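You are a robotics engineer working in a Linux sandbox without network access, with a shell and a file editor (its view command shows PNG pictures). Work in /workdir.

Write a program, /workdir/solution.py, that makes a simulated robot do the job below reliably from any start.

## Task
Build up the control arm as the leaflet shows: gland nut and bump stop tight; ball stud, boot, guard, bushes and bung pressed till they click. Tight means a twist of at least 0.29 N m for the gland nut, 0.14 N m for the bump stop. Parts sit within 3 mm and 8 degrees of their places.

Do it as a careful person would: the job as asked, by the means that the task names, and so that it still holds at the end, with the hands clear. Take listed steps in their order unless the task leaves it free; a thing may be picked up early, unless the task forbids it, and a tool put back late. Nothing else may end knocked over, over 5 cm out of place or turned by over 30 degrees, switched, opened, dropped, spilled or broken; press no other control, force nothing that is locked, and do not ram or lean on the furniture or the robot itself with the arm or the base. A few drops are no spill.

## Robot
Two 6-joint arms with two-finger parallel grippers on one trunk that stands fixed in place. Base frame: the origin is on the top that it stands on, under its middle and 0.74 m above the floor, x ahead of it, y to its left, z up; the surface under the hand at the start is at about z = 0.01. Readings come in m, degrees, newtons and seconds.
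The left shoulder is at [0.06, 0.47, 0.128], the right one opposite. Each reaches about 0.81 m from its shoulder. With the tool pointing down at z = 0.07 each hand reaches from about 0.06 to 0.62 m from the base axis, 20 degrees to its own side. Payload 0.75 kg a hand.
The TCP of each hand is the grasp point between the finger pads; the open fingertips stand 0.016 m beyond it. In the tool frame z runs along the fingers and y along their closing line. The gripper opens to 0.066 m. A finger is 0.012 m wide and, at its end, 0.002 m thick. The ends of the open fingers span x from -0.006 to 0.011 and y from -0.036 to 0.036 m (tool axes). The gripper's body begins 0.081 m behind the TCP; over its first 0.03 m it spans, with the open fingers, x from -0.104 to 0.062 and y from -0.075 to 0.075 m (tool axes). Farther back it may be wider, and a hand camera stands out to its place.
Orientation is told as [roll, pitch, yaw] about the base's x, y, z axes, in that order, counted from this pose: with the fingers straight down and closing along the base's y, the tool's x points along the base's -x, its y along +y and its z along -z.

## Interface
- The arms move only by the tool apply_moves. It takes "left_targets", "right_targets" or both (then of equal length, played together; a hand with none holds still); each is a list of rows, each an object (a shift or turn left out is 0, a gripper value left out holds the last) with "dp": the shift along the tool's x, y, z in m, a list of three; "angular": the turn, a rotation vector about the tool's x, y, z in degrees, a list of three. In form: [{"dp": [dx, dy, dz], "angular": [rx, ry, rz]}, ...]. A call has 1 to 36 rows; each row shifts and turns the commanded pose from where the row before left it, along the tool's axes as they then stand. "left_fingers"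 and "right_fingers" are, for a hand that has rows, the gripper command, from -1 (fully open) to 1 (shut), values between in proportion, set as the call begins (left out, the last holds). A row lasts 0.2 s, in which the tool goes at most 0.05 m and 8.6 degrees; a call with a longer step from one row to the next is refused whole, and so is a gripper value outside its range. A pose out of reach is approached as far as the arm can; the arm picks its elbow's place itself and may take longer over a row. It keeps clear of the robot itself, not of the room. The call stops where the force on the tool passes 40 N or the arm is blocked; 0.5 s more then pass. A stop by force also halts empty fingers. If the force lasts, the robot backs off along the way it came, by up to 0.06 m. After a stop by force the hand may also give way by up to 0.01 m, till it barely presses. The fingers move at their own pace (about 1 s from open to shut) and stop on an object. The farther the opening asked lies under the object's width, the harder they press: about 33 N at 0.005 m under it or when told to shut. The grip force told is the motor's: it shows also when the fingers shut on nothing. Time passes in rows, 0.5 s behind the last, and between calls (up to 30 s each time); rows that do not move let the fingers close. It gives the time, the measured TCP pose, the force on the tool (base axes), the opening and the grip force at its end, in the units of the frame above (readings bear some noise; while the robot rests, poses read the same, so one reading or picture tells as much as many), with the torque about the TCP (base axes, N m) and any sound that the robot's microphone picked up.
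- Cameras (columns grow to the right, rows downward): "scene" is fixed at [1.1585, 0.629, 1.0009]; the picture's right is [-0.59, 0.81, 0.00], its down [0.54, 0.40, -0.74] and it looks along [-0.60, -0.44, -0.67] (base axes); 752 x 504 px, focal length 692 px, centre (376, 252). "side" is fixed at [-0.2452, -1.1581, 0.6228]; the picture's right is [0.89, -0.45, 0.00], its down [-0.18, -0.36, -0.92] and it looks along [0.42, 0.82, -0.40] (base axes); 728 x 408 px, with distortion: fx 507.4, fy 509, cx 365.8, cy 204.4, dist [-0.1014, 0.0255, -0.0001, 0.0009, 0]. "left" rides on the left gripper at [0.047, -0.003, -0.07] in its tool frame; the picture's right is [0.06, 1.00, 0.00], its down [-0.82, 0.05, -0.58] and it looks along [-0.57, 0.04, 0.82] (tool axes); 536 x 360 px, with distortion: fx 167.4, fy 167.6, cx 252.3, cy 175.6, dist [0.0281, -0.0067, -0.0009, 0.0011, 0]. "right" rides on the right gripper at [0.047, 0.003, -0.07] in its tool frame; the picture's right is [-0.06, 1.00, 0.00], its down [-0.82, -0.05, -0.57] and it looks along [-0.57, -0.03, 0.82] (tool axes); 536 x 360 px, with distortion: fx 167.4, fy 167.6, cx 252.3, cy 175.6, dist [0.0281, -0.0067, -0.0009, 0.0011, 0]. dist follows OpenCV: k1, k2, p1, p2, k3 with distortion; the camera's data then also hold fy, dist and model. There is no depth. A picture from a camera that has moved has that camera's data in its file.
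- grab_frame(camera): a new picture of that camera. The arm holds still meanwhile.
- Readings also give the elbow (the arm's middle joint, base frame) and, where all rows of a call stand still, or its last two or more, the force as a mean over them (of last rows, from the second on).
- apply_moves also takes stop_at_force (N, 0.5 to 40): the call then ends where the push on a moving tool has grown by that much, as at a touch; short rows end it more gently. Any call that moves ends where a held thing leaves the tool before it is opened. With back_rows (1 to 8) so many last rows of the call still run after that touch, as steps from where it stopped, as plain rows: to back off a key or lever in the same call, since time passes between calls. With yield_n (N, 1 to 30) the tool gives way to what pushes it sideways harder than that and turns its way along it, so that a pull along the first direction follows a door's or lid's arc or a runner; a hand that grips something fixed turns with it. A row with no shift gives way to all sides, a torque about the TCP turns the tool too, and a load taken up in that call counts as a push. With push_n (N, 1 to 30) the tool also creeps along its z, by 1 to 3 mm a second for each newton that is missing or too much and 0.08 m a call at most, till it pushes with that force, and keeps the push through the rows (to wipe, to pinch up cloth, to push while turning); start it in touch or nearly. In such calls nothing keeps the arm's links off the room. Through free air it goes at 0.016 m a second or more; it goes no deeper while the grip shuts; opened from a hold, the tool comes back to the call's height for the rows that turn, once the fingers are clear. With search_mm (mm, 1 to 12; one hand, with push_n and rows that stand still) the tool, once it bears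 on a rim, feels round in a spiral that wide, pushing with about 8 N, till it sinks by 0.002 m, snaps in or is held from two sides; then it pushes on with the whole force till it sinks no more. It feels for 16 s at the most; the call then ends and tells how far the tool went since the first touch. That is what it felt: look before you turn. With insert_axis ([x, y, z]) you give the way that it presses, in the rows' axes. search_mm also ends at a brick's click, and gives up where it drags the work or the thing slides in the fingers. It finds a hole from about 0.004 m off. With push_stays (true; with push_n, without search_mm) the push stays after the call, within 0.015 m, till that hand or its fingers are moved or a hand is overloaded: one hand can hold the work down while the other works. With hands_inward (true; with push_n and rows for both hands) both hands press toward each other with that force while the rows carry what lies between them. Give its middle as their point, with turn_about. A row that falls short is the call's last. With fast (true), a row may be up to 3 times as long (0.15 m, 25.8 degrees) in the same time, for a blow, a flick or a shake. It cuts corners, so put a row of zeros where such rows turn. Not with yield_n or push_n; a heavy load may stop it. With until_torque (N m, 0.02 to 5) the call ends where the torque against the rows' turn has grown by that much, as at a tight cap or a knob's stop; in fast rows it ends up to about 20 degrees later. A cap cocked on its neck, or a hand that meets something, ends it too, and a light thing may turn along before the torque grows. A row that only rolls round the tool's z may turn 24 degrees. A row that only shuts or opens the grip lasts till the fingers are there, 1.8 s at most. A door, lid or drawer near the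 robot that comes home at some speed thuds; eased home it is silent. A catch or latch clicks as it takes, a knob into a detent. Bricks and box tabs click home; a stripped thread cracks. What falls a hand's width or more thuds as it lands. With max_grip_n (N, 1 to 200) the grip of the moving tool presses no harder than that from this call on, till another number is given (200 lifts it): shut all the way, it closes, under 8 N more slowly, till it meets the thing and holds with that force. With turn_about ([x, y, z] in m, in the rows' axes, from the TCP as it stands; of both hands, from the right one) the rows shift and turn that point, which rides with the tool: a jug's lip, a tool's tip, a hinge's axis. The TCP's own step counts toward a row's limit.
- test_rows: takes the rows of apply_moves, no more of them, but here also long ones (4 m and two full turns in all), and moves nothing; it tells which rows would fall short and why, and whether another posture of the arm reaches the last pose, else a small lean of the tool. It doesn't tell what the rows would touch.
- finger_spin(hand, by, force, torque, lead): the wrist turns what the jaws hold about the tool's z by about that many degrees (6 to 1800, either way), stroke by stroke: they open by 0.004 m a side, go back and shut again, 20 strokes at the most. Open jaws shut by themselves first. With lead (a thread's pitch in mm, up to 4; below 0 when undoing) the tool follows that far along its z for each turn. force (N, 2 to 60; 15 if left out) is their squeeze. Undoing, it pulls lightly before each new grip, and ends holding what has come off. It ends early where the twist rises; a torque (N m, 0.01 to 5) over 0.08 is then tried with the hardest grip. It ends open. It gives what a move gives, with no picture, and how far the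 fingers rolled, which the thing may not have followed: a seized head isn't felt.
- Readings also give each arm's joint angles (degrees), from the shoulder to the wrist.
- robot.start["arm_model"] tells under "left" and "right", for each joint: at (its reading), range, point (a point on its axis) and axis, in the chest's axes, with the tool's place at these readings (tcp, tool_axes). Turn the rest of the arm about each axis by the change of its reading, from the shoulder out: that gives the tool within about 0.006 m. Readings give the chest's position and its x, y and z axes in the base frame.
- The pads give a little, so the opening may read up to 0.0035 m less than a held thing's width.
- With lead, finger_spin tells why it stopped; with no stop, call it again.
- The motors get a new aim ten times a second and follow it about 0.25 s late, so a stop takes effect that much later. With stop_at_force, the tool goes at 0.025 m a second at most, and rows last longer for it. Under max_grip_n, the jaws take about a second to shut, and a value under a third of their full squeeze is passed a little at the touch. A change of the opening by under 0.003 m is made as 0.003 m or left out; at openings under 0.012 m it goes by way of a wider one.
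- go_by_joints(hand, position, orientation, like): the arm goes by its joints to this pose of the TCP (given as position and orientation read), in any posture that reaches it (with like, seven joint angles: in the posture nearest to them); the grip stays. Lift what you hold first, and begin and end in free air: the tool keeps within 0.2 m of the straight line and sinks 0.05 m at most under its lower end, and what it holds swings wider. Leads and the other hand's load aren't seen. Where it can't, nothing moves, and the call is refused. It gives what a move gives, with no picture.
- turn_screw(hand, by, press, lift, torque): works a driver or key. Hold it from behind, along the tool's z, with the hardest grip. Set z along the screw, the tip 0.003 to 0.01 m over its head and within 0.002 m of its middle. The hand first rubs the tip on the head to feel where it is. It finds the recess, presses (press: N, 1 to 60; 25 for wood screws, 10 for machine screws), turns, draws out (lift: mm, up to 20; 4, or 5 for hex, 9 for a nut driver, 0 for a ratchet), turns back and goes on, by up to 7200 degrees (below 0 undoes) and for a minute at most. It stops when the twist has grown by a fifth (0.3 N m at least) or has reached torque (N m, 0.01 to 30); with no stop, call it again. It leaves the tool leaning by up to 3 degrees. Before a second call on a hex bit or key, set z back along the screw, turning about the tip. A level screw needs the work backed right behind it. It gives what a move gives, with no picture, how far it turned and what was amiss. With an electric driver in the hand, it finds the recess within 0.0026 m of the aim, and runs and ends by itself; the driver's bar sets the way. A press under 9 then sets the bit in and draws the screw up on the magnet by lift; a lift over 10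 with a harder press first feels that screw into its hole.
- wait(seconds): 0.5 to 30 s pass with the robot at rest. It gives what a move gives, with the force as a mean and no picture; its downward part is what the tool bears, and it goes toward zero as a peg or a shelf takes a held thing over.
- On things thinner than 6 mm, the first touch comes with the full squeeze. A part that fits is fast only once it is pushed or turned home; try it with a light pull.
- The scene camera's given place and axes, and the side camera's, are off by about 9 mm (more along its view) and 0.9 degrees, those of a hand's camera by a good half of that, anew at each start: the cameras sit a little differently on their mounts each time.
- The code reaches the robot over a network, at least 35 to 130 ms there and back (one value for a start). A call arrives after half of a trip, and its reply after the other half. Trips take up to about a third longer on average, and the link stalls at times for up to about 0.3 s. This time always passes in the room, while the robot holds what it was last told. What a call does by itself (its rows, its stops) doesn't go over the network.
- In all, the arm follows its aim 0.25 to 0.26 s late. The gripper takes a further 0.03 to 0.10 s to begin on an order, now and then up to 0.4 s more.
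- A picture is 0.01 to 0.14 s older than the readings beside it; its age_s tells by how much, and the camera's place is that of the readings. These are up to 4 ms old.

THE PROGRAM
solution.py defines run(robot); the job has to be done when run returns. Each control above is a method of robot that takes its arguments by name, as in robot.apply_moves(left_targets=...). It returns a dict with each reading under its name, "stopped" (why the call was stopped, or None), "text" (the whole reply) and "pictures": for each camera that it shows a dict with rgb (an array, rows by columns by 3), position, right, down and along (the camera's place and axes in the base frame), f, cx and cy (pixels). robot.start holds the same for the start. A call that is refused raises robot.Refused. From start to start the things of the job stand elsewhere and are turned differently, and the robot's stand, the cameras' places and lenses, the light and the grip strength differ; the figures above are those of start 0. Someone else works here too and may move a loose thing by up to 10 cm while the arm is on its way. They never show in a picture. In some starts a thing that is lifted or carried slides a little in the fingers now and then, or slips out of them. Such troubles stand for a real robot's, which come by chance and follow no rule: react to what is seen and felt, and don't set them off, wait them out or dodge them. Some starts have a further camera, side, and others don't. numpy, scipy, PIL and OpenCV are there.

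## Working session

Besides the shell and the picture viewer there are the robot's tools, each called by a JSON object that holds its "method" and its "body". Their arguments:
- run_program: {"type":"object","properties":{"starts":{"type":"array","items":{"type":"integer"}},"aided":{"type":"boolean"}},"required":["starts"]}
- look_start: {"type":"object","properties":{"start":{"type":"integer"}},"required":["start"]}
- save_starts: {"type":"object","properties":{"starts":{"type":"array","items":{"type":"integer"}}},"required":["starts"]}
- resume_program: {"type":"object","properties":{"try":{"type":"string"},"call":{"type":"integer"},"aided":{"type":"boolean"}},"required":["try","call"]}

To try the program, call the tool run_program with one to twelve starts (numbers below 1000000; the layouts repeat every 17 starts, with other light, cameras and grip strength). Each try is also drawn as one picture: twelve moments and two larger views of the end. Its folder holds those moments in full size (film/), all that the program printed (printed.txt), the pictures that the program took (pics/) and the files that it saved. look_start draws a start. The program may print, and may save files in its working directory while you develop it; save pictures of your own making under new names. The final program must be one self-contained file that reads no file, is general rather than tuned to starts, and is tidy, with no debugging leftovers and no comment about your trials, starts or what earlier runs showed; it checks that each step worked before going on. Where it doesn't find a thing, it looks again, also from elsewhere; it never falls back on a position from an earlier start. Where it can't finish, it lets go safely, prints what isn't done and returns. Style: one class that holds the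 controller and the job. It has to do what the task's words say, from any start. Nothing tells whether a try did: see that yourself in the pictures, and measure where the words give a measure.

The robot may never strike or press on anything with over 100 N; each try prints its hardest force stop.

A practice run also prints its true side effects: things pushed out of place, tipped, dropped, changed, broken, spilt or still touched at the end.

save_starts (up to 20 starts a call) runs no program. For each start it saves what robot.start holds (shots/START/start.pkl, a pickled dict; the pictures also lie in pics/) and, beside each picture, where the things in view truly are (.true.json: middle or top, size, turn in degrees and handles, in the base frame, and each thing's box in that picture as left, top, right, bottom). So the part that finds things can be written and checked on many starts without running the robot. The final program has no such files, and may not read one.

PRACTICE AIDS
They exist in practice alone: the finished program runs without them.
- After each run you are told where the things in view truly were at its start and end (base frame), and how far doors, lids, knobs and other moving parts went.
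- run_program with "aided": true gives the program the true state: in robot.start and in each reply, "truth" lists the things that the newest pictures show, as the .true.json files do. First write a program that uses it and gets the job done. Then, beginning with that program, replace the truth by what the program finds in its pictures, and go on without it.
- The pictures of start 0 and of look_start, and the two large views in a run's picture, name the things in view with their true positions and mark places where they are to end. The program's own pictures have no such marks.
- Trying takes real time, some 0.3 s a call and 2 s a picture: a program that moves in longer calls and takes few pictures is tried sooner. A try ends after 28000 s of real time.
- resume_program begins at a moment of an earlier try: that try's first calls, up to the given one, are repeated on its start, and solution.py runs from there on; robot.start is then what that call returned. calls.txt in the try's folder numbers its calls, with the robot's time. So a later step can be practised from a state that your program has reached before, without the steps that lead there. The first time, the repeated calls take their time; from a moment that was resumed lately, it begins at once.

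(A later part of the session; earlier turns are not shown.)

```bash
cd /workdir; cat src/50_core.py src/90_run.py
```

```text
# ---------------------------------------------------------------- the job

STILL = {"dp": [0, 0, 0]}
TOUCH, HARDEST = 6, 34
# Where the left hand looks from (x, y, z, yaw, pitch); the right hand mirrors it.
GAUGE_STATIONS = [(0.36, 0.22, 0.16, -100, -25), (0.4, 0.12, 0.15, -45, 0), (0.3, 0.05, 0.2, 0, 0),
                  (0.22, 0, 0.14, 20, -15), (0.22, 0.1, 0.15, -20, -25)]
TABLE_STATIONS = [(0.16, 0.18, 0.24, 0, 20), (0.16, 0.18, 0.24, 45, 20), (0.28, 0.34, 0.24, 90, 0),
                  (0.46, 0.26, 0.24, 90, 20), (0.46, 0.42, 0.24, 45, 0), (0.52, 0.5, 0.24, 45, 0),
                  (0.58, 0.5, 0.24, 0, -20), (0.28, 0.58, 0.24, -90, 0)]
SEARCH_SHIFTS = [(0, 0, 0, 0, 0), (-0.02, 0.03, 0.01, -35, 0), (0, 0.04, 0.02, 25, 0)]
PARKED = (0.32, 0.5, 0.22, -10, 0)
TABLE = grid(np.arange(0, 0.76, 0.004), np.arange(-0.68, 0.68, 0.004), [0])


def station_pose(arm, station):
    x, y, z, yaw, pitch = station
    return tool_pose((x, arm.side * y, z), arm.side * yaw, pitch)


def row_of(step):
    return {"dp": step[:3, 3].tolist(), "angular": (turn_vector(step[:3, :3]) / DEG).tolist()}


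def whitener(covariance):
    return np.linalg.inv(np.linalg.cholesky(covariance))


class Job:
    """The controller and the job. A mishap that calls for a new attempt raises RuntimeError."""

    def __init__(self, robot):
        self.robot, self.readings = robot, robot.start
        self.clicked = self.dropped = False
        self.arms = [SimpleNamespace(
            hand=hand, side=side, errors=np.zeros(len(ARM_DOUBT)), sightings=[], held=None, parked=False,
            shoulder=np.add(robot.start["chest position"], robot.start["arm_model"][hand]["point"][1]))
            for hand, side in zip(HANDS, (1, -1))]
        for arm in self.arms:
            arm.stated_mount = inverse(self.read(arm)) @ make_view(robot.start["pictures"][arm.hand]).read
            arm.mount = arm.stated_mount
        self.trunk = MAST + [post(*arm.shoulder[:2] / MM, radius, 0, top) for arm in self.arms
                             for radius, top in ((100, 20), (60, 150))]
        self.fixture = self.leaflet = self.lost = None
        self.things, self.todo, self.fitted, self.balked = [], list(STEPS), [], []

    @property
    def step(self):
        return self.todo[0]

    # ------------------------------------------------------------ moving

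    def act(self, control, **arguments):
        self.readings = getattr(self.robot, control)(**arguments)
        heard = str(self.readings.get("heard"))
        if "snap" in heard or "pop" in heard:
            self.clicked = heard.rfind("snap") > heard.rfind("pop")
        return self.readings

    def read(self, arm):
        angles = Rotation.from_euler("xyz", self.readings[arm.hand + "_orientation"], degrees=True)
        return pose(self.readings[arm.hand + "_position"], angles.as_matrix() @ TOOL_DOWN)

    def tool(self, arm):
        return true_pose(arm.shoulder, arm.errors, self.read(arm))

    def opening(self, arm):
        return self.readings[arm.hand + "_gripper_width"]

    def load(self, arm):
        """The force and the torque on the tool."""
        return np.r_[self.readings[arm.hand + "_ft_force"], self.readings[arm.hand + "_ft_torque"]]

    def play(self, arm, rows, opening=None, **options):
        """Runs rows, and checks that they ran to their end and that nothing was lost."""
        if opening is not None:
            options[arm.hand + "_fingers"] = float(np.clip(1 - 2 * opening / WIDEST, -1, 1))
        arm.parked = False
        for first in range(0, len(rows), 36):
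            reply = self.act("apply_moves", **{arm.hand + "_targets": rows[first:first + 36]}, **options)
            if arm.held is not None and self.opening(arm) < 0.5 * self.step.width:
                arm.held, self.dropped, self.lost = None, True, self.tool(arm)[:3, 3]
                raise RuntimeError("it slipped out of the fingers")
            if reply["stopped"] and not {"push_n", "stop_at_force", "until_torque"} & set(options) or "out of reach" in reply["text"]:
                self.balked.append(self.tool(arm))
                raise RuntimeError(f"the {arm.hand} arm stopped: {reply['stopped'] or 'out of reach'}")

    def move(self, arm, *stations, pace=0.04, **options):
        """Takes the tool through true poses, in straight lines, by at most pace in a row."""
        way = [self.read(arm)]
        for station in stations:
            end = read_pose(arm.shoulder, arm.errors, within(arm, station))
            twist = twist_of(inverse(way[-1]) @ end)
            way += between(way[-1], end, 1 + int(max(np.linalg.norm(twist[:3]) / pace,
                                                     np.linalg.norm(twist[3:]) / (8.3 * DEG))))
        self.play(arm, [row_of(inverse(a) @ b) for a, b in zip(way, way[1:])], **options)

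    def lift(self, arm, distance, **options):
        tool = self.tool(arm)
        self.move(arm, *between(tool, raised(tool, distance), 1 + int(distance / 0.018)), **options)

    def sink(self, arm, goal):
        """Comes down on a pose in steps, each of which takes up what the joints'
        friction has left over from the one before. Tells whether the way was free."""
        for stride in [0.008, 0.014] + [0.02] * 12:
            height = (self.tool(arm) - goal)[2, 3]
            if height < MM or self.load(arm)[2] > TOUCH:
                break
            self.move(arm, raised(goal, max(0.4 * height - 2 * MM, height - stride, 0)), pace=0.005, stop_at_force=19)
            if self.readings["stopped"]:
                break
        return (self.tool(arm) - goal)[2, 3] < 2 * MM

    def press(self, arm, force, rows=6, **options):
        """Creeps straight down, however the tool leans, till it pushes lightly."""
        self.play(arm, [STILL] * rows, push_n=force, insert_axis=(-self.tool(arm)[2, :3]).tolist(), **options)

    def exert(self, arm, force, anchor=None, **options):
        """Has a tool that bears on something push with this force, straight down, and draws it
        back over a read pose. Each soft joint is sent as far beyond its place as its share asks."""
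        read = self.read(arm)
        anchor = read if anchor is None else raised(anchor, (read - anchor)[2, 3])
        slopes = jacobian(arm.shoulder, arm_joints(arm.shoulder, read))
        twist = slopes @ (slopes.T @ (self.load(arm) - force * np.eye(6)[2]) / STIFFNESS)
        step = twist_of(inverse(read) @ anchor) + adjoint(pose(rotation=read[:3, :3].T)) @ twist
        self.play(arm, [row_of(nudge(step / 2))] * 2, **options)

    def relax(self, arm):
        """Takes back a push that the soft joints keep up."""
        for _ in range(3):
            if self.load(arm)[2] > 3 or np.hypot(*self.load(arm)[:2]) > 6:
                self.exert(arm, 0)

    def gaps(self, points, ignored=None):
        """How far points are from all that is known to stand on the table."""
        solids = self.trunk + [thing.post for thing in self.things + self.fitted if thing is not ignored]
        gaps = [gap_to(solid, points) for solid in solids]
        if self.fixture is not None:
            local = carry(inverse(self.fixture), points)
            gaps += [gap_to(solid, local) for solid in FIXTURE]
        if self.leaflet is not None:
            gaps.append(gap_to_leaflet(carry(inverse(self.leaflet), points)))
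        return np.min(gaps, 0)

    def crowding(self, tools, points, ignored=None):
        return crowding(self.gaps(np.array([carry(tool, points) for tool in tools]), ignored).min(1))

    def travel(self, arm, goal, **options):
        """Goes up, round and down to a pose, on the lowest way that keeps clear."""
        start, points = self.tool(arm), hand_points(self.opening(arm))
        if arm.held is not None:
            points = np.r_[points, carry(arm.held, circles(self.step.kind.profile))]
        floor = 0.025 + max([0.05] + [step.kind.height for step in self.todo[arm.held is not None:]])
        ways = []
        for height, reach in ((0, REACH), (0.12, REACH), (0.165, REACH), (0.165, 0.45), (0.29, 0.5)):
            up, over = (within(arm, raised(end, max(max(height, floor) - carry(end, points)[:, 2].min(), 0)), reach)
                        for end in (start, goal))
            swing = swing_between(arm, up, over)
            cost = self.crowding(between(start, up, 3) + swing + between(over, within(arm, goal), 3), points).sum()
            ways.append((cost + 0.2 * len(ways), [up, *swing, goal]))
        self.move(arm, *min(ways, key=lambda way: way[0])[1], **options)

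    def park(self, arm):
        if not arm.parked:
            self.travel(arm, station_pose(arm, PARKED))
            arm.parked = True

    def make_room(self, arm):
        self.park(self.arms[arm is self.arms[0]])

    # ------------------------------------------------------------ seeing

    def look(self, arm):
        view = make_view(self.robot.grab_frame(camera=arm.hand)["pictures"][arm.hand])
        view.arm, view.opening, view.held = arm, self.opening(arm), arm.held
        view.tool_read = view.read @ inverse(arm.stated_mount)
        return self.locate(view)

    def locate(self, view):
        """Works out where a hand's picture was truly taken, and how high the fixed things in it are."""
        arm = view.arm
        view.camera = true_pose(arm.shoulder, arm.errors, view.tool_read) @ arm.mount
        view.masked = cover(view, [carry(inverse(arm.mount), body) for shape in (FINGER, KNUCKLE)
                                   for body in both_fingers(shape, view.opening)], 4)
        view.masked[:3] = view.masked[-3:] = view.masked[:, :3] = view.masked[:, -3:] = True
        if self.leaflet is not None:
            bodies = [corners_of(solid) for solid in self.trunk + [thing.post for thing in self.fitted]]
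            bodies += [carry(self.fixture, corners_of(solid)) for solid in FIXTURE] + [carry(self.leaflet, LEAFLET)]
            for body in sorted(bodies, key=lambda body: body[:, 2].max()):
                view.relief[cover(view, [carry(inverse(view.camera), body)], 2)] = body[:, 2].max()
        return view

    def fit_mount(self, arm, views):
        """Finds how the camera sits on the hand, from where the open fingers show."""
        steady = SimpleNamespace(**vars(views[0]))
        steady.image = np.percentile([view.rgb for view in views], 70, axis=0).astype(np.float32) @ OPPONENT.T
        steady.masked = np.zeros_like(steady.masked)
        for shift in sorted(grid((0, -6, 6), (0, -6, 6), (0, -12, 12)) * MM, key=np.linalg.norm):
            fingers = fit_outline(steady, inverse(arm.stated_mount @ pose(shift)), partial(finger_outline, WIDEST),
                                  spread([4, 4, 7], 0.35, arm.stated_mount), 25)
            if fingers.support > 0.88:
                arm.mount = inverse(fingers.pose)
                return True
        return False

    def search_fixture(self, view):
        places = grid(np.arange(0.2, 0.5, 0.012), np.arange(-0.25, 0.25, 0.012), np.arange(-24, 25, 4) * DEG)
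        edges = solids_outline(FIXTURE, view.camera[:3, 3] - places.mean(0))
        matches, shares = rate_places(view, slope_maps(view, 4), edges[edges[:, 6] > 0.6][::3], level_poses(places))
        fits = [self.fit_fixture(view, on_table(*places[k]), 15, 4, 14)
                for k in best_places(places, matches / (shares + 0.15), [0.03, 0.03, 6 * DEG], 6)]
        return max(fits, key=lambda fit: fit.count * fit.support)

    def fit_fixture(self, view, guess, shift, angle, reach):
        guess = inverse(view.camera) @ guess
        doubt = spread(shift, angle, inverse(guess)) + spread([shift, shift, 0], [0, 0, angle / 2])
        return fit_outline(view, guess, partial(solids_outline, FIXTURE), doubt, reach)

    def gauge(self, view, fit):
        """Keeps a picture's sighting of the fixture, and fits the arms' errors to all so far."""
        fit = self.fit_fixture(view, view.camera @ fit.pose, 20, 5, 4)
        if fit.support < 0.6 or fit.count < 130:
            return False
        to_tool = adjoint(view.arm.mount @ fit.pose)
        doubt = to_tool @ np.linalg.inv(fit.knowledge / 4 + np.eye(6)) @ to_tool.T + spread(0.5, 0.15)
        view.arm.sightings.append((view.tool_read, view.arm.mount @ fit.pose, whitener(doubt)))

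        def residuals(values):
            rows = []
            for arm, errors in zip(self.arms, values[3:].reshape(2, -1)):
                rows += [weights @ twist_of(inverse(true_pose(arm.shoulder, errors, read))
                                            @ on_table(*values[:3]) @ inverse(seen))
                         for read, seen, weights in arm.sightings]
                # The errors all but cancel in the place of a tool held straight ahead.
                ahead = tool_pose(arm.shoulder + 0.45 * X_AXIS)
                rows += [errors / ARM_DOUBT, (true_pose(arm.shoulder, errors, ahead) - ahead)[:3, 3] / (1.5 * MM)]
            return np.concatenate(rows)

        seen = view.camera @ fit.pose
        values = robust_fit(residuals, np.r_[seen[:2, 3], np.arctan2(seen[1, 0], seen[0, 0]),
                                             self.arms[0].errors, self.arms[1].errors])
        self.fixture = on_table(*values[:3])
        self.arms[0].errors, self.arms[1].errors = values[3:].reshape(2, -1)
        return True

    def tour(self, arm, stations):
        """Takes a picture at each station, and parks the arm."""
        self.make_room(arm)
        views = []
        for station in stations:
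            self.travel(arm, station_pose(arm, station), opening=WIDEST)
            views.append(self.look(arm))
        self.park(arm)
        return views

    def survey(self):
        """Measures the arms' errors, and finds the fixture, the leaflet and the parts."""
        views = []
        for arm in self.arms[::-1]:
            for shift in SEARCH_SHIFTS:
                own = self.tour(arm, np.add(GAUGE_STATIONS + TABLE_STATIONS, shift))
                if self.fit_mount(arm, own) and self.gauge(own[2], self.search_fixture(self.locate(own[2]))):
                    break
            else:
                raise RuntimeError("the control arm wasn't found")
            for view in (own[k] for k in (3, 4, 1, 0)):
                self.gauge(view, self.fit_fixture(self.locate(view), self.fixture, 5, 1.5, 12))
            views += own
        self.leaflet = find_leaflet([self.locate(view) for view in views if abs(view.camera[1, 3]) < 0.33])
        self.scan([self.locate(view) for view in views], TABLE)

    def floor(self, centre, radius):
        """The points near a place on which a thing may rest: on the table, the plate or the control arm."""
        points = TABLE[apart(TABLE, centre) < radius]
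        inside = [gap_to(solid, carry(inverse(self.fixture), points)) < 0 for solid in FIXTURE[:4]]
        return np.vstack([points[~inside[0]]] + [points[on] + solid.top * Z_AXIS for on, solid in zip(inside, FIXTURE)])

    def scan(self, views, points, thorough=False):
        """Brings the list of loose things up to date, as far as the views show these points. To be
< truncated lines 280-394 >
...an), thing)[0] < plan.cost + 30):
                return thing, plan
        raise RuntimeError("it doesn't stay where it was seen")

    def pick(self, thing, plan):
        arm, step = plan.arm, self.step
        self.move(arm, raised(thing.pose @ plan.grasp, plan.depth + 0.012), pace=0.015)
        seen = examine([self.look(arm)], step.name, thing.pose)
        if seen.score < 0.4:
            raise RuntimeError("it is no longer there")
        place = raised(seen.pose, seen.lift)
        self.play(arm, [STILL], step.span)
        if not self.sink(arm, place @ plan.grasp):
            self.balked.append(self.tool(arm))
            raise RuntimeError("the fingers didn't get round it")
        self.things = [other for other in self.things if other is not thing]
        self.take(arm, place)

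    def shut(self, arm, **options):
        """Shuts the fingers, and tells whether they stop at the part's width."""
        for _ in range(4):
            before = self.opening(arm)
            self.play(arm, [STILL], 0, **options)
            if before - self.opening(arm) < 2 * MM:
                break
        return abs(self.opening(arm) - self.step.width) < 0.006

    def take(self, arm, place):
        """Shuts the fingers on the part at this place, and lifts it."""
        self.lost = place[:3, 3]
        self.lift(arm, MM, opening=0, max_grip_n=12 if self.step.kind.soft else 200)
        if not self.shut(arm):
            raise RuntimeError("the fingers didn't shut on it")
        arm.held, self.lost = inverse(self.tool(arm)) @ place, None
        arm.held[1, 3] = 0
        self.lift(arm, 0.04)
        self.look_past(arm)

    def let_go(self, arm, opening, clearance):
        """Opens the fingers and raises their tips to a height."""
        self.relax(arm)
        arm.held = None
        self.play(arm, [STILL], opening, max_grip_n=200)
        self.lift(arm, max(clearance - carry(self.tool(arm), FINGERTIP)[2], 0) + 0.008)

    def free_place(self, arm):
        """A free place to put the held part on, from which a hand can take it on, and the tool's pose for that."""
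        step, grasp = self.step, inverse(arm.held)
        tilt = landing(step.kind, grasp)[1]
        taker = min(self.arms, key=lambda other: self.seat_turn(other, grasp_of(step.grip, 0))[0] + 5 * (other is not arm))
        nest = next((thing for thing in self.things if thing.name == "nest" and step.nested and tilt == 0), None)
        spots = nest.pose[None, :3, 3] if nest else grid(np.arange(0.08, 0.5, 0.01), np.arange(-0.55, 0.55, 0.01), [0])
        room = self.gaps(spots, nest) - step.kind.radius
        merits = np.minimum(room, 0.05 if grasp[2, 2] < -0.85 else 0.09) / 0.01 - 3 * apart(spots, self.tool(arm)[:3, 3])
        for other in (arm, taker):
            merits -= (np.maximum(np.abs(apart(spots, other.shoulder) - 0.38) - 0.12, 0) / 0.03) ** 2
        options = [(np.inf, None, None)]
        for k, attitude in product(best_places(spots, (merits + 20) * (room > 0.008), 0.04, 8),
                                   attitudes(step.kind, tilt, 30)):
            thing = thing_at(step.name, pose(spots[k]) @ attitude, 0.5)
            cost, turned = self.best_turn(arm, thing.pose, grasp, 0.03, hand_points(step.span), nest)
            if cost < 250 and self.gaps(spots[k], nest) > thing.post.radius + 0.005:
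                options.append((cost + self.plan(thing).cost - merits[k], thing, thing.pose @ turned))
        cost, thing, tool = min(options, key=lambda option: option[0])
        if cost > 300:
            raise LookupError(f"there is no room to put the {step.name} down")
        return thing, tool, nest

    def put_down(self, arm):
        for _ in range(3):
            thing, tool, nest = self.free_place(arm)
            self.travel(arm, raised(tool, 0.07))
            self.scan([self.look_past(arm)], self.floor(thing.middle, 0.09))
            if nest or self.gaps(thing.middle * [1, 1, 0]) > thing.post.radius + 0.003:
                break
        self.sink(arm, self.aim(arm, raised(thing.pose, 3 * MM)))
        if carry(self.tool(arm), FINGERTIP)[2] > carry(tool, FINGERTIP)[2] + 0.012:
            self.balked.append(self.tool(arm))
            raise RuntimeError("something is where it was to be put down")
        self.press(arm, 3)
        self.things.insert(0, thing)
        self.let_go(arm, self.step.span, thing.post.top + 0.015)

    def aim(self, arm, place):
        """The tool pose that has the held part's axis at a place, with the least turn."""
        part = self.tool(arm) @ arm.held
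        return pose(place[:3, 3], turn(np.cross(part[:3, 2], place[:3, 2])) @ part[:3, :3]) @ inverse(arm.held)

    # ------------------------------------------------------------ fitting

    def hover(self, arm):
        """Brings the hand over the seat, and gives the seat's pose as it is seen from there."""
        step, seat = self.step, self.fixture @ pose(self.step.seat)
        cost, grasp = self.seat_turn(arm, grasp_of(0, 0) if arm.held is None else inverse(arm.held))
        if cost > 250:
            raise RuntimeError("the hand can't bring it to its seat")
        self.make_room(arm)
        self.travel(arm, raised(seat @ grasp, step.top + 0.04))
        self.move(arm, raised(seat @ grasp, step.top + 0.014), pace=0.006)
        view = self.look(arm) if arm.held is None else self.look_past(arm)
        fit = self.fit_fixture(view, self.fixture, 1.5, 0.4, 5)
        return view.camera @ fit.pose @ pose(step.seat) if fit.support > 0.5 and fit.count > 40 else seat

    def engage(self, arm, seat):
        """Lowers the part till it rests in its seat, feeling round where it catches."""
        step = self.step
        rest = max(step.rest, step.ledge - carry(inverse(arm.held), FINGER[:4])[:, 2].min())

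        def foot():
            return (inverse(seat) @ self.tool(arm) @ arm.held)[2, 3]

        for gate in sorted({step.top, step.rim, rest}, reverse=True):
            through = max(gate - 0.006, rest + 0.002)
            if foot() > gate + 0.003:
                self.sink(arm, self.aim(arm, raised(seat, gate + 2 * MM)))
            for _ in range(4):
                before = foot()
                self.press(arm, 4)
                if not through < foot() < before - MM:
                    break
            if foot() > through:
                self.press(arm, 7, search_mm=3)
                seat[:2, 3] = (self.tool(arm) @ arm.held)[:2, 3]
            if foot() > through + (0.004 if step.torque else 0.0015):
                raise RuntimeError("it caught on the way into its seat")
            if foot() < rest + 0.002:
                break

    def press_home(self, arm, most):
        """Pushes harder and harder till the part clicks."""
        anchor = self.read(arm)
        for _ in range(7):
            if not self.clicked and self.load(arm)[2] < most - 2:
                self.exert(arm, min(self.load(arm)[2] + 8, most), anchor, max_grip_n=200)

    def wrist(self, arm):
        return arm_joints(arm.shoulder, self.read(arm))[5] / DEG

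    def roll(self, arm, angle, **options):
        """Turns the wrist by an angle, as far as it can go; tells how far that was (degrees)."""
        before = self.wrist(arm)
        angle = np.clip(before + angle, -165, 165) - before
        count = 1 + int(abs(angle) / 24)
        self.play(arm, [{"angular": [0, 0, float(angle / count)]}] * count, **options)
        return self.wrist(arm) - before

    def tighten(self, arm):
        """Turns on little by little with the hardest grip; tells whether the twist was reached."""
        self.play(arm, [STILL] * 2, 0, max_grip_n=200)
        twists = [0]
        while len(twists) < 12 and min(twists[-2:]) < self.step.torque:
            self.roll(arm, 2.5)
            twists.append(self.load(arm)[5])
        return min(twists[-2:]) >= self.step.torque

    def on_axis(self, arm, place, point):
        """The tool pose that has a point of the tool at a place, as straight as the arm's reach allows."""
        rotation = self.tool(arm)[:3, :3]
        tools = [pose(place[:3, 3], turn(share * np.cross(place[:3, 2], rotation[:, 2])) @ rotation) @ pose(-point)
                 for share in (1, 0.7, 0.4, 0)]
        return next((tool for tool in tools if np.allclose(within(arm, tool), tool)), tools[-1])

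    def screw(self, arm, seat):
        """Turns the part down its thread, stroke by stroke; tells whether it came tight."""
        step, foot, stops = self.step, self.step.rest, 0
        for _ in range(12):
            if arm.held is None:
                self.relax(arm)
                self.play(arm, [STILL], step.width + 0.016)
                self.roll(arm, -150 - self.wrist(arm))
                centred = self.on_axis(arm, raised(seat, max(foot, step.home) + 6 * MM), FINGERTIP * Z_AXIS)
                self.sink(arm, raised(centred, 6 * MM))
                for _ in range(2):
                    self.move(arm, centred, pace=0.003)
            arm.held = None
            if not self.shut(arm, max_grip_n=20):
                return False
            foot -= self.roll(arm, 130 - self.wrist(arm), until_torque=0.1) / 360 * PITCH
            if self.readings["stopped"]:
                stops += 1
                # A part that binds high on its thread is first turned back, to let it right itself.
                if foot > step.home + 0.002 and stops < 3:
                    foot -= self.roll(arm, -120) / 360 * PITCH
                elif self.tighten(arm):
                    return True
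        return False

    def probe(self, arm, seat):
        """Presses on the part with the fingertips; tells whether it is as low as it should be."""
        opening, height = self.step.probe
        goal = self.on_axis(arm, raised(seat, height), FINGERTIP)
        self.move(arm, raised(goal, max(self.step.rim - height, 0) + 0.014), opening=opening, pace=0.01)
        self.play(arm, [STILL], opening)
        self.sink(arm, raised(goal, 2 * MM))
        self.sink(arm, raised(goal, -5 * MM))
        felt = -0.0028 < (self.tool(arm) - goal)[2, 3] < 0.0028 + bool(self.step.push) * (self.step.rest - self.step.home)
        if felt and self.step.push:
            self.press_home(arm, HARDEST)
        self.let_go(arm, opening + 0.004, max(self.step.top, height) + 0.01)
        return felt

    def install(self, arm):
        """Sets the held part into its seat."""
        step, self.clicked = self.step, False
        seat = self.hover(arm)
        self.engage(arm, seat.copy())
        if step.push:
            self.press_home(arm, step.push)
        if step.probe is None and not self.clicked:
            raise RuntimeError("it didn't click")
        return seat

    def finish(self, arm, seat):
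        """Makes fast a part that is in its seat, and lets go of it; tells whether it is home."""
        step = self.step
        for _ in range(2):
            tight = not step.torque or self.screw(arm, seat)
            self.let_go(arm, step.span, max(step.rim, step.home + step.kind.height) + 0.01)
            if (step.push and self.clicked or self.probe(arm, seat)) and tight and (self.clicked or not step.push):
                self.lift(arm, max(step.top + 0.02 - carry(self.tool(arm), FINGERTIP)[2], 0.005))
                self.fitted.append(thing_at(step.name, raised(self.fixture @ pose(step.seat), step.home), 1))
                return True
        return False

    def take_back(self, arm, seat):
        """Takes a part that won't go home out of its seat."""
        step = self.step
        tips = max(step.ledge + MM, step.rest + step.grip)
        self.play(arm, [STILL], step.span)
        self.sink(arm, self.on_axis(arm, raised(seat, tips), FINGERTIP))
        self.take(arm, raised(seat, tips - step.grip))

    def holds_well(self, arm):
        step, grasp = self.step, inverse(arm.held)
        return (-grasp[2, 2] > np.cos((step.lean + 6) * DEG) and self.seat_turn(arm, grasp)[0] < 250
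                and abs(carry(grasp, FINGER[:4])[:, 2].min() + MM - step.grip) < 0.003 + 0.1 * step.grip)

    def fetch(self, afresh):
        """Gives an arm that holds the part so that it can be fitted; afresh asks for a new grip."""
        arm, fitting = next((arm for arm in self.arms if arm.held is not None), None), not afresh
        for _ in range(7):
            if arm:
                if fitting and self.holds_well(arm):
                    return arm
                self.put_down(arm)
            thing, plan = self.approach()
            arm, fitting = plan.arm, plan.fitting
            self.pick(thing, plan)
        raise RuntimeError("no hand got a good hold on it")

    def back_off(self):
        """Takes the hands out of touch after a mishap."""
        for arm in self.arms:
            if arm.held is not None:
                self.relax(arm)
                self.lift(arm, max(self.step.top + 0.03 - (self.tool(arm) @ arm.held)[2, 3], 0.01))
                self.look_past(arm, 0.17)
            elif not arm.parked:
                self.let_go(arm, self.opening(arm) + 0.01, 0.16)

    def do_step(self):
        """Fits the next part; after a mishap it goes on from wherever the part then is."""
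        step, stage = self.step, "fetch"
        self.balked, self.dropped, self.lost = [], False, None
        for attempt in range(12):
            try:
                if attempt:
                    self.back_off()
                if stage == "finish":
                    seat = self.hover(arm)
                else:
                    stage = "fetch"
                    arm = self.fetch(afresh=attempt % 3 == 2)
                    stage = "install"
                    seat = self.install(arm)
                    stage = "finish"
                if self.finish(arm, seat):
                    return
                stage = "fetch"
                self.take_back(arm, seat)
                raise RuntimeError("it didn't go home")
            except RuntimeError as mishap:
                print(f"{step.name}: {mishap}; trying again")
                if (stage == "install" and arm.held is None and step.probe is not None
                        and apart(self.lost, carry(self.fixture, step.seat)) < 0.02):
                    stage = "finish"
        raise LookupError(f"the {step.name} couldn't be fitted")

    def build(self):
        try:
            if self.fixture is None:
                self.survey()
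            while self.todo:
                self.do_step()
                self.todo.pop(0)
            print("The control arm is built up.")
        except (LookupError, RuntimeError, self.robot.Refused) as failure:
            print(f"Stopped, since {failure}. Not done: {', '.join(step.name for step in self.todo)}.")
            self.back_off()
        for arm in self.arms:
            if arm.held is not None:
                self.put_down(arm)
            self.park(arm)


def run(robot):
    Job(robot).build()
```

```bash
cd /workdir; sed -n 276,398p src/50_core.py
```

```text
        return np.vstack([points[~inside[0]]] + [points[on] + solid.top * Z_AXIS for on, solid in zip(inside, FIXTURE)])

    def scan(self, views, points, thorough=False):
        """Brings the list of loose things up to date, as far as the views show these points. To be
        thorough, it looks for the step's part also on the fixture, lying, and upside down."""
        step, names = self.step, [step.name for step in self.todo] + ["nest"]
        found = find_things(views, points[points[:, 2] == 0], [(name, np.eye(4)) for name in dict.fromkeys(names)])
        sure = [thing for thing in likeliest(found, names) if thing.score > 0.7]
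        if thorough and (self.dropped or all(thing.name != step.name for thing in sure)):
            free = np.ones(len(points), bool)
            for thing in sure:
                free &= (thing.name == step.name) | (gap_to(thing.post, points) > 0.005)
            for tilt in (0, *step.kind.tilts):
                found += find_things(views, points[free], [(step.name, way) for way in attitudes(step.kind, tilt, 12)])
        unseen = [thing for thing in self.things if apart(points, thing.middle).min() > 0.004 or not any(
            covered(view, thing.pose[:3, 3]) and in_sight(view, shows(view, corners_of(thing.post))).mean() > 0.7
            for view in views)]
        self.things = likeliest(unseen + found, names)

    def seek(self, near=None):
        """The part for this step; if none is known, looks round where it was, then everywhere."""
        if self.lost is not None:
            self.search_round(self.lost, (-70, 0, 70))
            near, self.lost = self.lost, None
        searches = [partial(self.search_table, shift) for shift in SEARCH_SHIFTS[::-1]]
        if near is not None:
            searches.insert(0, partial(self.search_round, near, (-110, -35, 35, 110)))
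        while True:
            known = [thing for thing in self.things if thing.name == self.step.name]
            if known:
                return known[0] if near is None else min(known, key=lambda thing: apart(thing.middle, near))
            if not searches:
                raise LookupError(f"the {self.step.name} wasn't found")
            searches.pop(0)()

    def search_round(self, centre, yaws):
        arm = min(self.arms, key=lambda arm: apart(arm.shoulder, centre))
        self.make_room(arm)
        bearing, views = np.arctan2(*(centre - arm.shoulder)[1::-1]) / DEG, []
        for yaw in yaws:
            self.travel(arm, tool_pose((*centre[:2], 0.22), bearing + yaw), opening=WIDEST)
            views.append(self.look(arm))
        self.scan(views, self.floor(centre, 0.25), True)

    def search_table(self, shift):
        stations = np.add(GAUGE_STATIONS[1:3] + TABLE_STATIONS, shift)
        stations[:, 2] = np.maximum(stations[:, 2], 0.2)
        self.scan([view for arm in self.arms for view in self.tour(arm, stations)], self.floor(TABLE[0], np.inf), True)

    def look_past(self, arm, margin=0.27):
        """Measures how the held part sits in the fingers, and gives the view with the part masked."""
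        view, kind = self.look(arm), self.step.kind
        guess, grip = inverse(arm.mount) @ arm.held, inverse(arm.held) @ pose(FINGERTIP)
        outline = partial(squashed_outline, kind, grip[:3, 1], view.opening / (2 * kind.radius) if kind.soft else 1)
        fit = fit_outline(view, guess, outline, spread(1, [0.5, 0.7, 0.1], grip), 5)
        if fit.support < 0.7:
            slid = max((fit_outline(view, guess @ grip @ nudge(tilt * DEG * np.eye(6)[4]) @ inverse(grip),
                                    outline, spread([4, 1, 4], [0.5, 6, 0.1], grip), 12)
                        for tilt in range(-30, 31, 10)), key=lambda fit: fit.support * fit.count ** 0.25)
            if slid.support > fit.support + margin:
                fit = slid
        arm.held = arm.mount @ fit.pose
        view.masked |= cover(view, [carry(fit.pose, circles(kind.profile[k:k + 2]))
                                    for k in range(len(kind.profile) - 1)], 4)
        return view

    # ------------------------------------------------------------ picking and placing

    def best_turn(self, arm, place, grasp, rise, points, ignored=None):
        """The cost of the best turn about a part's axis for a grasp, and the grasp so turned.
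        The arm has to reach it also when it is higher by rise."""
        tools = place @ YAWS @ grasp
        costs = np.array([cost + max(strain(arm, tool), strain(arm, raised(tool, rise))) if cost < 100 else np.inf
                          for cost, tool in zip(grazing(tools), tools)])
        reached = np.isfinite(costs)
        if reached.any():
            costs[reached] += self.crowding(tools[reached], points, ignored)
        for balk in self.balked:
            costs += 15 * (apart(tools[:, :3, 3], balk[:3, 3]) < 0.05) * ((tools * balk)[:, :3, :3].sum((1, 2)) > 2.8)
        return costs.min(), YAWS[costs.argmin()] @ grasp

    def seat_turn(self, arm, grasp):
        step = self.step
        return self.best_turn(arm, raised(self.fixture @ pose(step.seat), step.rest), grasp,
                              step.top - step.rest + 0.008, HAND_BODY)

    def plan(self, thing):
        """Chooses the arm and the grasp: one with which the part can be fitted, if there is
        one, and else one with which it can be put down more upright, or at a better place."""
        step, plans, tilt = self.step, [], np.arccos(np.clip(thing.pose[2, 2], -1, 1)) / DEG
        leans = LEANS if tilt < 30 else np.outer((1, -1), tilt - np.array([0, 20, 32, 38, 42, 46, 50])).ravel()
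        for arm, lean, fitting in product(self.arms, leans, (True, False)):
            if not fitting or abs(lean) <= step.lean:
                hold = step.hold if abs(lean) < 115 else min(step.hold + 0.007, step.kind.height - 0.003)
                cost, grasp = self.best_turn(arm, thing.pose, grasp_of(step.grip if fitting else hold, lean), 0.015,
                                             hand_points(step.span), thing)
                if np.isfinite(cost):
                    cost += ((min(abs(lean), 36) / 9) ** 2 + self.seat_turn(arm, grasp)[0] if fitting
                             else landing(step.kind, grasp)[0] + (min(abs(lean), 40) / 20) ** 2)
                depth = thing.post.top - carry(thing.pose @ grasp, FINGER[:4])[:, 2].min()
                plans.append(SimpleNamespace(cost=cost, arm=arm, grasp=grasp, depth=depth, fitting=fitting))
        return min(plans, key=lambda plan: plan.cost)

    def approach(self):
        """Brings an open hand over the part, following it if it was moved meanwhile."""
        thing = self.seek()
        for _ in range(5):
            plan, expected = self.plan(thing), thing
            if plan.cost > 250:
                self.things = [other for other in self.things if other is not thing]
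                raise RuntimeError("no hand gets at it")
            self.make_room(plan.arm)
            self.travel(plan.arm, raised(thing.pose @ plan.grasp, plan.depth + 0.05), opening=WIDEST)
            self.scan([self.look(plan.arm)], self.floor(expected.middle, 0.11), True)
            thing = self.seek(expected.middle)
            tool = thing.pose @ plan.grasp
            if (apart(tool[:3, 3], self.tool(plan.arm)[:3, 3]) < 0.05 and apart(thing.middle, expected.middle) < 0.015
                    and thing.pose[:3, 2] @ expected.pose[:3, 2] > 0.95
                    and self.crowding([tool], hand_points(self.step.span), thing)[0] < plan.cost + 30):
                return thing, plan
        raise RuntimeError("it doesn't stay where it was seen")

    def pick(self, thing, plan):
```

```bash
cd /workdir; cat src/10_geometry.py src/30_things.py src/35_parts.py
```

```text
"""Builds up the control arm: ball joint, bushes, sleeves, bump stop and bung.

Every thing is found by fitting its outline to the edges in the hand cameras'
pictures. The clamped arm on its plate also serves as the gauge against which
each robot arm's joint errors are measured.
"""
from functools import partial
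from itertools import compress, product
from types import SimpleNamespace

import cv2
import numpy as np
from scipy.spatial.transform import Rotation

MM = 0.001
DEG = np.pi / 180
X_AXIS, Y_AXIS, Z_AXIS = np.eye(3)
HANDS = ("left", "right")


# ---------------------------------------------------------------- poses

def turn(vector):
    """The rotation matrix of a rotation vector."""
    return cv2.Rodrigues(np.asarray(vector, float))[0]


def turn_vector(rotation):
    return Rotation.from_matrix(rotation).as_rotvec()


def pose(position=(0, 0, 0), rotation=np.eye(3)):
    result = np.eye(4)
    result[:3, :3], result[:3, 3] = rotation, position
    return result


def inverse(frame):
    return pose(-frame[:3, :3].T @ frame[:3, 3], frame[:3, :3].T)


def nudge(twist):
    """The pose given by three shifts and a rotation vector."""
    return pose(twist[:3], turn(twist[3:6]))


def twist_of(frame):
    return np.r_[frame[:3, 3], turn_vector(frame[:3, :3])]


def on_table(x, y, yaw=0.0):
    return pose((x, y, 0), turn(Z_AXIS * yaw))


def shifted(frame, shifts):
    """A stack of poses: a frame moved by each of the shifts."""
    frames = np.tile(frame, (len(shifts), 1, 1))
    frames[:, :3, 3] += shifts
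    return frames


def level_poses(places):
    """A stack of poses on the table, from rows of x, y and yaw."""
    frames = shifted(np.eye(4), places * [1, 1, 0])
    frames[:, :3, :3] = Rotation.from_rotvec(places * Z_AXIS).as_matrix()
    return frames


def carry(frame, points):
    return points @ frame[:3, :3].T + frame[:3, 3]


def raised(frame, height):
    return pose(Z_AXIS * height) @ frame


def adjoint(frame):
    """Takes a twist in a frame's own axes into the axes that it is given in."""
    rotation = frame[:3, :3]
    return np.block([[rotation, np.cross(np.eye(3), frame[:3, 3]) @ rotation],
                     [np.zeros((3, 3)), rotation]])


def spread(shift, angle, frame=np.eye(4)):
    """A twist's covariance, from deviations (mm, degrees) in a frame's axes."""
    scale = np.r_[np.ones(3) * shift * MM, np.ones(3) * angle * DEG]
    root = adjoint(frame) * scale
    return root @ root.T


def unit(vectors):
    return vectors / (np.linalg.norm(vectors, axis=-1, keepdims=True) + 1e-12)


# ---------------------------------------------------------------- the arm

TOOL_DOWN = np.diag([-1.0, 1.0, -1.0])
JOINT_AXES = np.array([Z_AXIS, Y_AXIS, Y_AXIS, Z_AXIS, Y_AXIS, Z_AXIS])
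LINKS = np.array([[0.05955, 0, 0.3], [0, 0, 0.2], [0, 0, 0.1], [0, 0, 0.1048],
                  [0, 0, 0.095]])
STIFFNESS = np.array([250, 380, 190, 80, 80, 80])
# How far the six joints, the shoulder's place and its lean may be off their readings.
ARM_DOUBT = np.r_[np.array([1.5, 0.5, 0.5, 3.5, 2.5, 3]) * DEG, np.array([10, 4, 2]) * MM, [0.3 * DEG] * 2]


def arm_chain(shoulder, joints):
    """The tool's pose, and each joint's axis and a point on it."""
    rotation, points, axes = turn(Z_AXIS * joints[0]), [shoulder] * 2, [Z_AXIS]
    for axis, link, angle in zip(JOINT_AXES[1:], LINKS, joints[1:]):
        axes.append(rotation @ axis)
        rotation = rotation @ turn(axis * angle)
        points.append(points[-1] + rotation @ link)
    return pose(points[-1], rotation), np.array(axes), np.array(points[:-1])


def jacobian(shoulder, joints):
    """The tool's shift and turn, in base axes, for a turn of each joint."""
    tool, axes, points = arm_chain(shoulder, joints)
    return np.c_[np.cross(axes, tool[:3, 3] - points), axes].T


def wrist_offset(shoulder, tool):
    return tool[:3, 3] - tool[:3, 2] * LINKS[3:, 2].sum() - shoulder


def arm_joints(shoulder, tool):
    """The joint angles for a tool pose, with the elbow up and the wrist bent down."""
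    wrist = wrist_offset(shoulder, tool)
    upper, fore = np.linalg.norm(LINKS[0]), LINKS[1:3, 2].sum()
    bend = np.arccos(np.clip((wrist @ wrist - upper ** 2 - fore ** 2) / (2 * upper * fore), -1, 1))
    crank = np.arctan2(LINKS[0, 0], LINKS[0, 2])
    waist = np.arctan2(wrist[1], wrist[0])
    lean = (np.arctan2(np.hypot(*wrist[:2]), wrist[2])
            - np.arctan2(fore * np.sin(bend), upper + fore * np.cos(bend)))
    rest = (turn(Z_AXIS * waist) @ turn(Y_AXIS * (lean + bend))).T @ tool[:3, :3]
    return np.array([waist, lean - crank, bend + crank, np.arctan2(rest[1, 2], rest[0, 2]),
                     np.arccos(np.clip(rest[2, 2], -1, 1)), np.arctan2(rest[2, 1], -rest[2, 0])])


def true_pose(shoulder, errors, read):
    """Where the tool is when the arm, with these errors, reads this pose."""
    tool = arm_chain(np.zeros(3), arm_joints(shoulder, read) + errors[:6])[0]
    return pose(shoulder + errors[6:9], turn([*errors[9:], 0])) @ tool


def read_pose(shoulder, errors, tool):
    """What the arm reads when the tool truly is at this pose."""
    read = tool
    for _ in range(4):
        read = read @ inverse(true_pose(shoulder, errors, read)) @ tool
    return read


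def robust_fit(residuals, start):
    """Least squares in which residuals far beyond 3 count little."""
    values = np.array(start, float)
    for _ in range(3):
        base = residuals(values)
        slopes = np.stack([(residuals(values + step) - base) / 1e-6
                           for step in 1e-6 * np.eye(len(values))], 1)
        weights = np.ones(len(base))
        for _ in range(6):
            step = -np.linalg.solve((slopes.T * weights) @ slopes, slopes.T @ (weights * base))
            weights = 1 / (1 + ((base + slopes @ step) / 3) ** 2)
        values += step
    return values


# ---------------------------------------------------------------- the things (mm)

def post(x, y, radius, foot, top, bore=0, rounding=0, polarity=1, near_weight=0.0,
         foot_weight=1.0, weight=1.0):
    return SimpleNamespace(centre=np.array([x, y, 0]) * MM, radius=radius * MM, foot=foot * MM,
                           top=top * MM, bore=bore * MM, rounding=rounding * MM, polarity=polarity,
                           near_weight=near_weight, foot_weight=foot_weight, weight=weight)


def slab(corners, foot, top, counts, rounding=0, polarity=1):
    corners = np.c_[corners, np.zeros(len(corners))] * MM
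    outward = np.cross(unit(np.roll(corners, -1, 0) - corners), Z_AXIS)
    return SimpleNamespace(corners=corners, outward=outward, foot=foot * MM, top=top * MM,
                           counts=counts, rounding=rounding * MM, polarity=polarity)


# The fixture's axes: from the middle of its plate's foot, y towards the ball joint.
HOUSING, SMALL_EYE, LARGE_EYE = (-37.6, 155.9), (-62.4, -80.0), (62.7, -150.4)
PAD, BOSS = (-39.2, 60.6), (14.8, -70.1)
FIXTURE = [
    slab([(-107, -200), (107, -200), (107, 200), (-107, 200)], 0, 10.1, (40, 70, 40, 70), 0.4, 0),
    slab([(-58.6, 130), (-57.9, 48), (-18.7, 48), (-19.1, 130)], 31.3, 51, (20, 0, 20, 0), 1.9),
    slab([(-57.5, 40), (-78.4, -55), (-20, -55), (-20, 40)], 31.3, 51, (20, 0, 0, 0), 1.9),
    slab([(-5.9, -75), (31.9, -136), (65.4, -115), (-2.4, -12)], 31.3, 51, (12, 0, 24, 0), 1.9),
    slab([(-37.2, -2.6), (57.3, -2.6), (57.3, 14.2), (-37.2, 14.2)], 51, 59.5, (16, 3, 16, 3)),
    slab([(22, -6), (56, -6), (56, 18), (22, 18)], 10, 50, (0, 0, 0, 0)),
    post(*HOUSING, 26.6, 31.4, 53.4, rounding=1.2),
    post(*HOUSING, 21.6, 53.4, 63.5, bore=18.1, polarity=-1, foot_weight=0),
    post(*SMALL_EYE, 26.1, 23.2, 57.6, bore=19.3, rounding=-1.2, near_weight=0.2),
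    post(*LARGE_EYE, 29.8, 23.2, 57.6, bore=23.2, rounding=-1.2, near_weight=0.2),
    post(*PAD, 18, 51, 54.3, polarity=0, near_weight=0.5, foot_weight=0),
    post(*PAD, 3.8, 54.3, 62, polarity=-1),
    post(*BOSS, 14, 51, 61.9, bore=6.8, near_weight=0.5),
] + [post(x, y, 6.7, 10.1, 14.8, polarity=0, weight=0.3) for x in (-93.8, 93.8) for y in (-186.8, 186.8)]

MAST = [post(0, 0, 48, 0, 42), post(0, 0, 35, 42, 110), post(-25, 0, 35, 110, 250)]

# The leaflet leans back on its stand; its axes start under its middle, with x behind it.
LEAFLET = np.array([(-96.5, 210, 2), (-96.5, -210, 2), (76, -210, 265), (76, 210, 265),
                    (96.5, 210, 0), (96.5, -210, 0)]) * MM
LEAFLET_EDGES = np.vstack([line_edges(LEAFLET[k], LEAFLET[(k + 1) % 4], count, -1)
                           for k, count in enumerate((24, 16, 8, 16))])

# A finger in the tool's axes, with y counted outward from its pad.
FINGER = np.array([(x, y, z) for z, xs, ys in ((16, (-1.6, 8.3), (0, 2)), (-30, (-18.4, 18), (4.6, 22.3)),
                                               (-45, (-24, 20), (6, 25)), (-78, (-22, 20), (4, 26)))
                   for x in xs for y in ys]) * MM
KNUCKLE = grid((0, 26), (0, 26), (-45, -62)) * MM


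def both_fingers(points, opening):
    return [(points + Y_AXIS * opening / 2) * [1, side, 1] for side in (-1, 1)]


def finger_outline(opening, _eye):
    corners = np.array([(14.7, 16.1, -16.5), (8.5, 2.5, 14.4), (7.3, 0, 15.8), (-0.6, 0, 15.9),
                        (-2.2, 0.2, 14.1), (-21.3, 5.5, -38)]) * MM
    return np.vstack([line_edges(*finger[k:k + 2][::side], count, 1)
                      for side, finger in zip((-1, 1), both_fingers(corners, opening))
                      for k, count in ((0, 20), (2, 6), (4, 24))])


def turned(profile, rims, polarity, paint, tint, tilts, mirror=0, soft=False):
    """A turned thing: its profile (radius, height) from the foot up, the rims that show
    as edges (radius, height, polarity, weight), and a circle on it whose tint lies
    within the given bounds. Knocked over, it rests at one of the tilts (degrees).
    Up to the height mirror it is polished."""
    profile = np.array(profile, float) * MM
    slices = np.vstack([np.linspace(a, b, 2 + int((b[1] - a[1]) / 0.003))
                        for a, b in zip(profile, profile[1:])])
    return SimpleNamespace(profile=profile, slices=slices, radius=profile[:, 0].max(),
                           height=profile[-1, 1], polarity=polarity, tilts=tilts, soft=soft,
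                           rims=[(r * MM, z * MM, sign, weight) for r, z, sign, weight in rims],
                           paint=circles(np.array([paint]) * MM), tint=np.transpose(tint), mirror=mirror * MM)


def corners_of(solid):
    if hasattr(solid, "radius"):
        return solid.centre + circles(np.array([[solid.radius, solid.foot], [solid.radius, solid.top]]))
    return np.r_[solid.corners + solid.foot * Z_AXIS, solid.corners + solid.top * Z_AXIS]


def circles(rings):
    """Points on circles (radius, height) round the z axis."""
    return (spokes(12)[0][:, None] * rings[:, :1] + rings[:, 1:] * Z_AXIS).reshape(-1, 3)


GREY = (-0.04, 0.07), (-0.05, 0.1)
KINDS = {
    "ball cup": turned([(17.5, 0), (17.9, 17)], [(17.9, 17, -1, 1), (14, 17, 1, 1)], 0,
                       (16, 17), [(0, 0.5), *GREY], (89, 180)),
    "ball stud": turned([(4.5, 1.5), (8.5, 3.8), (11.5, 7.3), (13.1, 11.7), (13.1, 16.3), (11.5, 20.7), (8.5, 24.2),
                         (7.9, 26), (7.9, 48), (6.2, 67.3), (5.6, 67.4), (5.6, 92.6), (4.8, 93.6)],
                        [(5.6, 67.4, 1, 1)], 1, (1, 82), [(-1.6, -0.4), *GREY], (95.5,), mirror=67.35),
    "bearing ring": turned([(17.7, 0), (17.8, 9)], [(10.5, 9, 1, 1)], 0,
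                           (14, 8), [(-0.9, -0.1), (-0.5, -0.25), (-1.2, -0.5)], (90, 180)),
    "gland nut": turned([(25.8, 0), (25.8, 12.5), (15.2, 12.6), (15.2, 17)], [(11.4, 17, 1, 0.5)], 0,
                        (21, 10), [(-1, 0.4), (0.01, 0.07), (-0.35, 0)], (90, 180)),
    "joint boot": turned([(18.4, 0), (19, 6), (19, 12), (16.7, 17), (12.6, 21), (11.8, 23.2)], [], 1,
                         (13, 10), [(-2.7, -0.7), *GREY], (90, 180), soft=True),
    "stud guard": turned([(23.3, 0), (22, 25), (17.8, 31), (10, 36.5), (10, 63), (13.3, 63.1), (13.3, 66.4)],
                         [(5.2, 66.4, 1, 2)], 0, (17, 18), [(-0.4, 0.2), (-0.32, -0.2), (0.2, 0.36)], (93, 102)),
    "large arm bush": turned([(22.4, 0), (23, 36), (27.8, 36.1), (27.8, 43), (26.6, 44.5)], [(9.4, 44.5, 1, 1)], 1,
                             (22, 41), [(-1.8, -0.6), *GREY], (82, 180)),
    "small arm bush": turned([(18.4, 0), (19, 36), (23.8, 36.1), (23.8, 43), (22.6, 44.5)], [(9.4, 44.5, 1, 1)], 1,
                             (19, 41), [(-1.8, -0.6), *GREY], (82, 180)),
    "bush sleeve": turned([(8.7, 0), (8.8, 48)], [(5.85, 48, 1, 2)], 1,
                          (1.5, 46), [(-2.7, -0.2), (-0.03, 0.2), (-0.3, 0.08)], (90,)),
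    "bump stop": turned([(17.2, 0), (17.2, 10), (13, 11), (15.6, 14), (15.6, 22), (11, 23), (12.8, 26.5), (6, 40)],
                        [], 0, (9, 12), [(-0.9, 0.1), (0.1, 0.26), (-1.2, -0.55)], (90, 97.5)),
    "drain bung": turned([(5.5, 0), (6.5, 10), (11.2, 10.1), (11.2, 18.5), (10.2, 20)], [], 0,
                         (6, 15), [(-0.7, 0.1), (0.38, 0.8), (-0.55, -0.15)], (61, 90, 180)),
    "nest": turned([(21, 4), (21, 18)], [(21, 18, -1, 1), (14.5, 18, 1, 1)], 0, (18, 18), [(0, 0.5), *GREY], ()),
}


def step_of(name, seat, grip, width, lean, heights, probe, ledge=0, push=0, torque=0, hold=None):
    """A step of the leaflet, in mm, degrees, N and N m.

    The fingertips hold the part at the height grip over its foot (at hold when it is only
    put down elsewhere), where it has that width; the tool may lean off its axis by lean.
    The heights tell where its foot clears all at the seat, where it meets the rim if it
    is off centre, where it rests under a light push, and where it is home; at the height
    ledge the fingertips meet the seat. The probe is an opening of the fingers and the
    height at which their tips then feel the fitted part. A part that has to click is
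    pushed with up to push while it is held.
    """
    top, rim, rest, home = np.array(heights) * MM
    return SimpleNamespace(
        name=name, kind=KINDS[name], seat=np.array([*seat, 0]) * MM, grip=grip * MM, hold=(hold or grip) * MM,
        width=width * MM, lean=lean, top=top, rim=rim, rest=rest, home=home, probe=probe and np.array(probe) * MM,
        span=min(width + 24, 66) * MM, nested=probe is None, ledge=ledge * MM, push=push, torque=torque)


PITCH = 1.5 * MM
STEPS = [
    step_of("ball cup", HOUSING, 11, 35, 10, (63.5, 63.5, 38, 37.5), (0, 44), ledge=65, hold=5),
    step_of("ball stud", HOUSING, 72, 10.5, 58, (63.5, 54, 47, 42), None, push=30),
    step_of("bearing ring", HOUSING, 6, 35, 0, (136, 63.5, 55, 54.5), (25, 65.4), ledge=65, hold=3),
    step_of("gland nut", HOUSING, 4, 52, 0, (136, 63.5, 62.3, 56.7), (38, 71), torque=0.4),
    step_of("joint boot", HOUSING, 4, 33, 10, (136, 76, 70, 69.5), (28, 90), push=24),
    step_of("stud guard", HOUSING, 10, 44, 20, (136, 100, 74.5, 71), (14, 139), push=24),
    step_of("large arm bush", LARGE_EYE, 39, 55.5, 10, (58.8, 58.8, 24, 22.7), (30, 70), ledge=60, push=5),
    step_of("small arm bush", SMALL_EYE, 39, 47, 10, (58.8, 58.8, 24, 22.7), (28, 70), ledge=60, push=5),
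    step_of("bush sleeve", LARGE_EYE, 30, 17, 20, (67.2, 67.2, 23, 22), (12, 71.5), ledge=69),
    step_of("bush sleeve", SMALL_EYE, 30, 17, 20, (67.2, 67.2, 23, 22), (12, 71.5), ledge=69),
    step_of("bump stop", PAD, 6, 33, 0, (62, 62, 60.3, 54.3), (0, 96), torque=0.22),
    step_of("drain bung", BOSS, 13.5, 21.5, 20, (62, 62, 58, 53), (4, 75.5), ledge=63.5, push=22),
]
```

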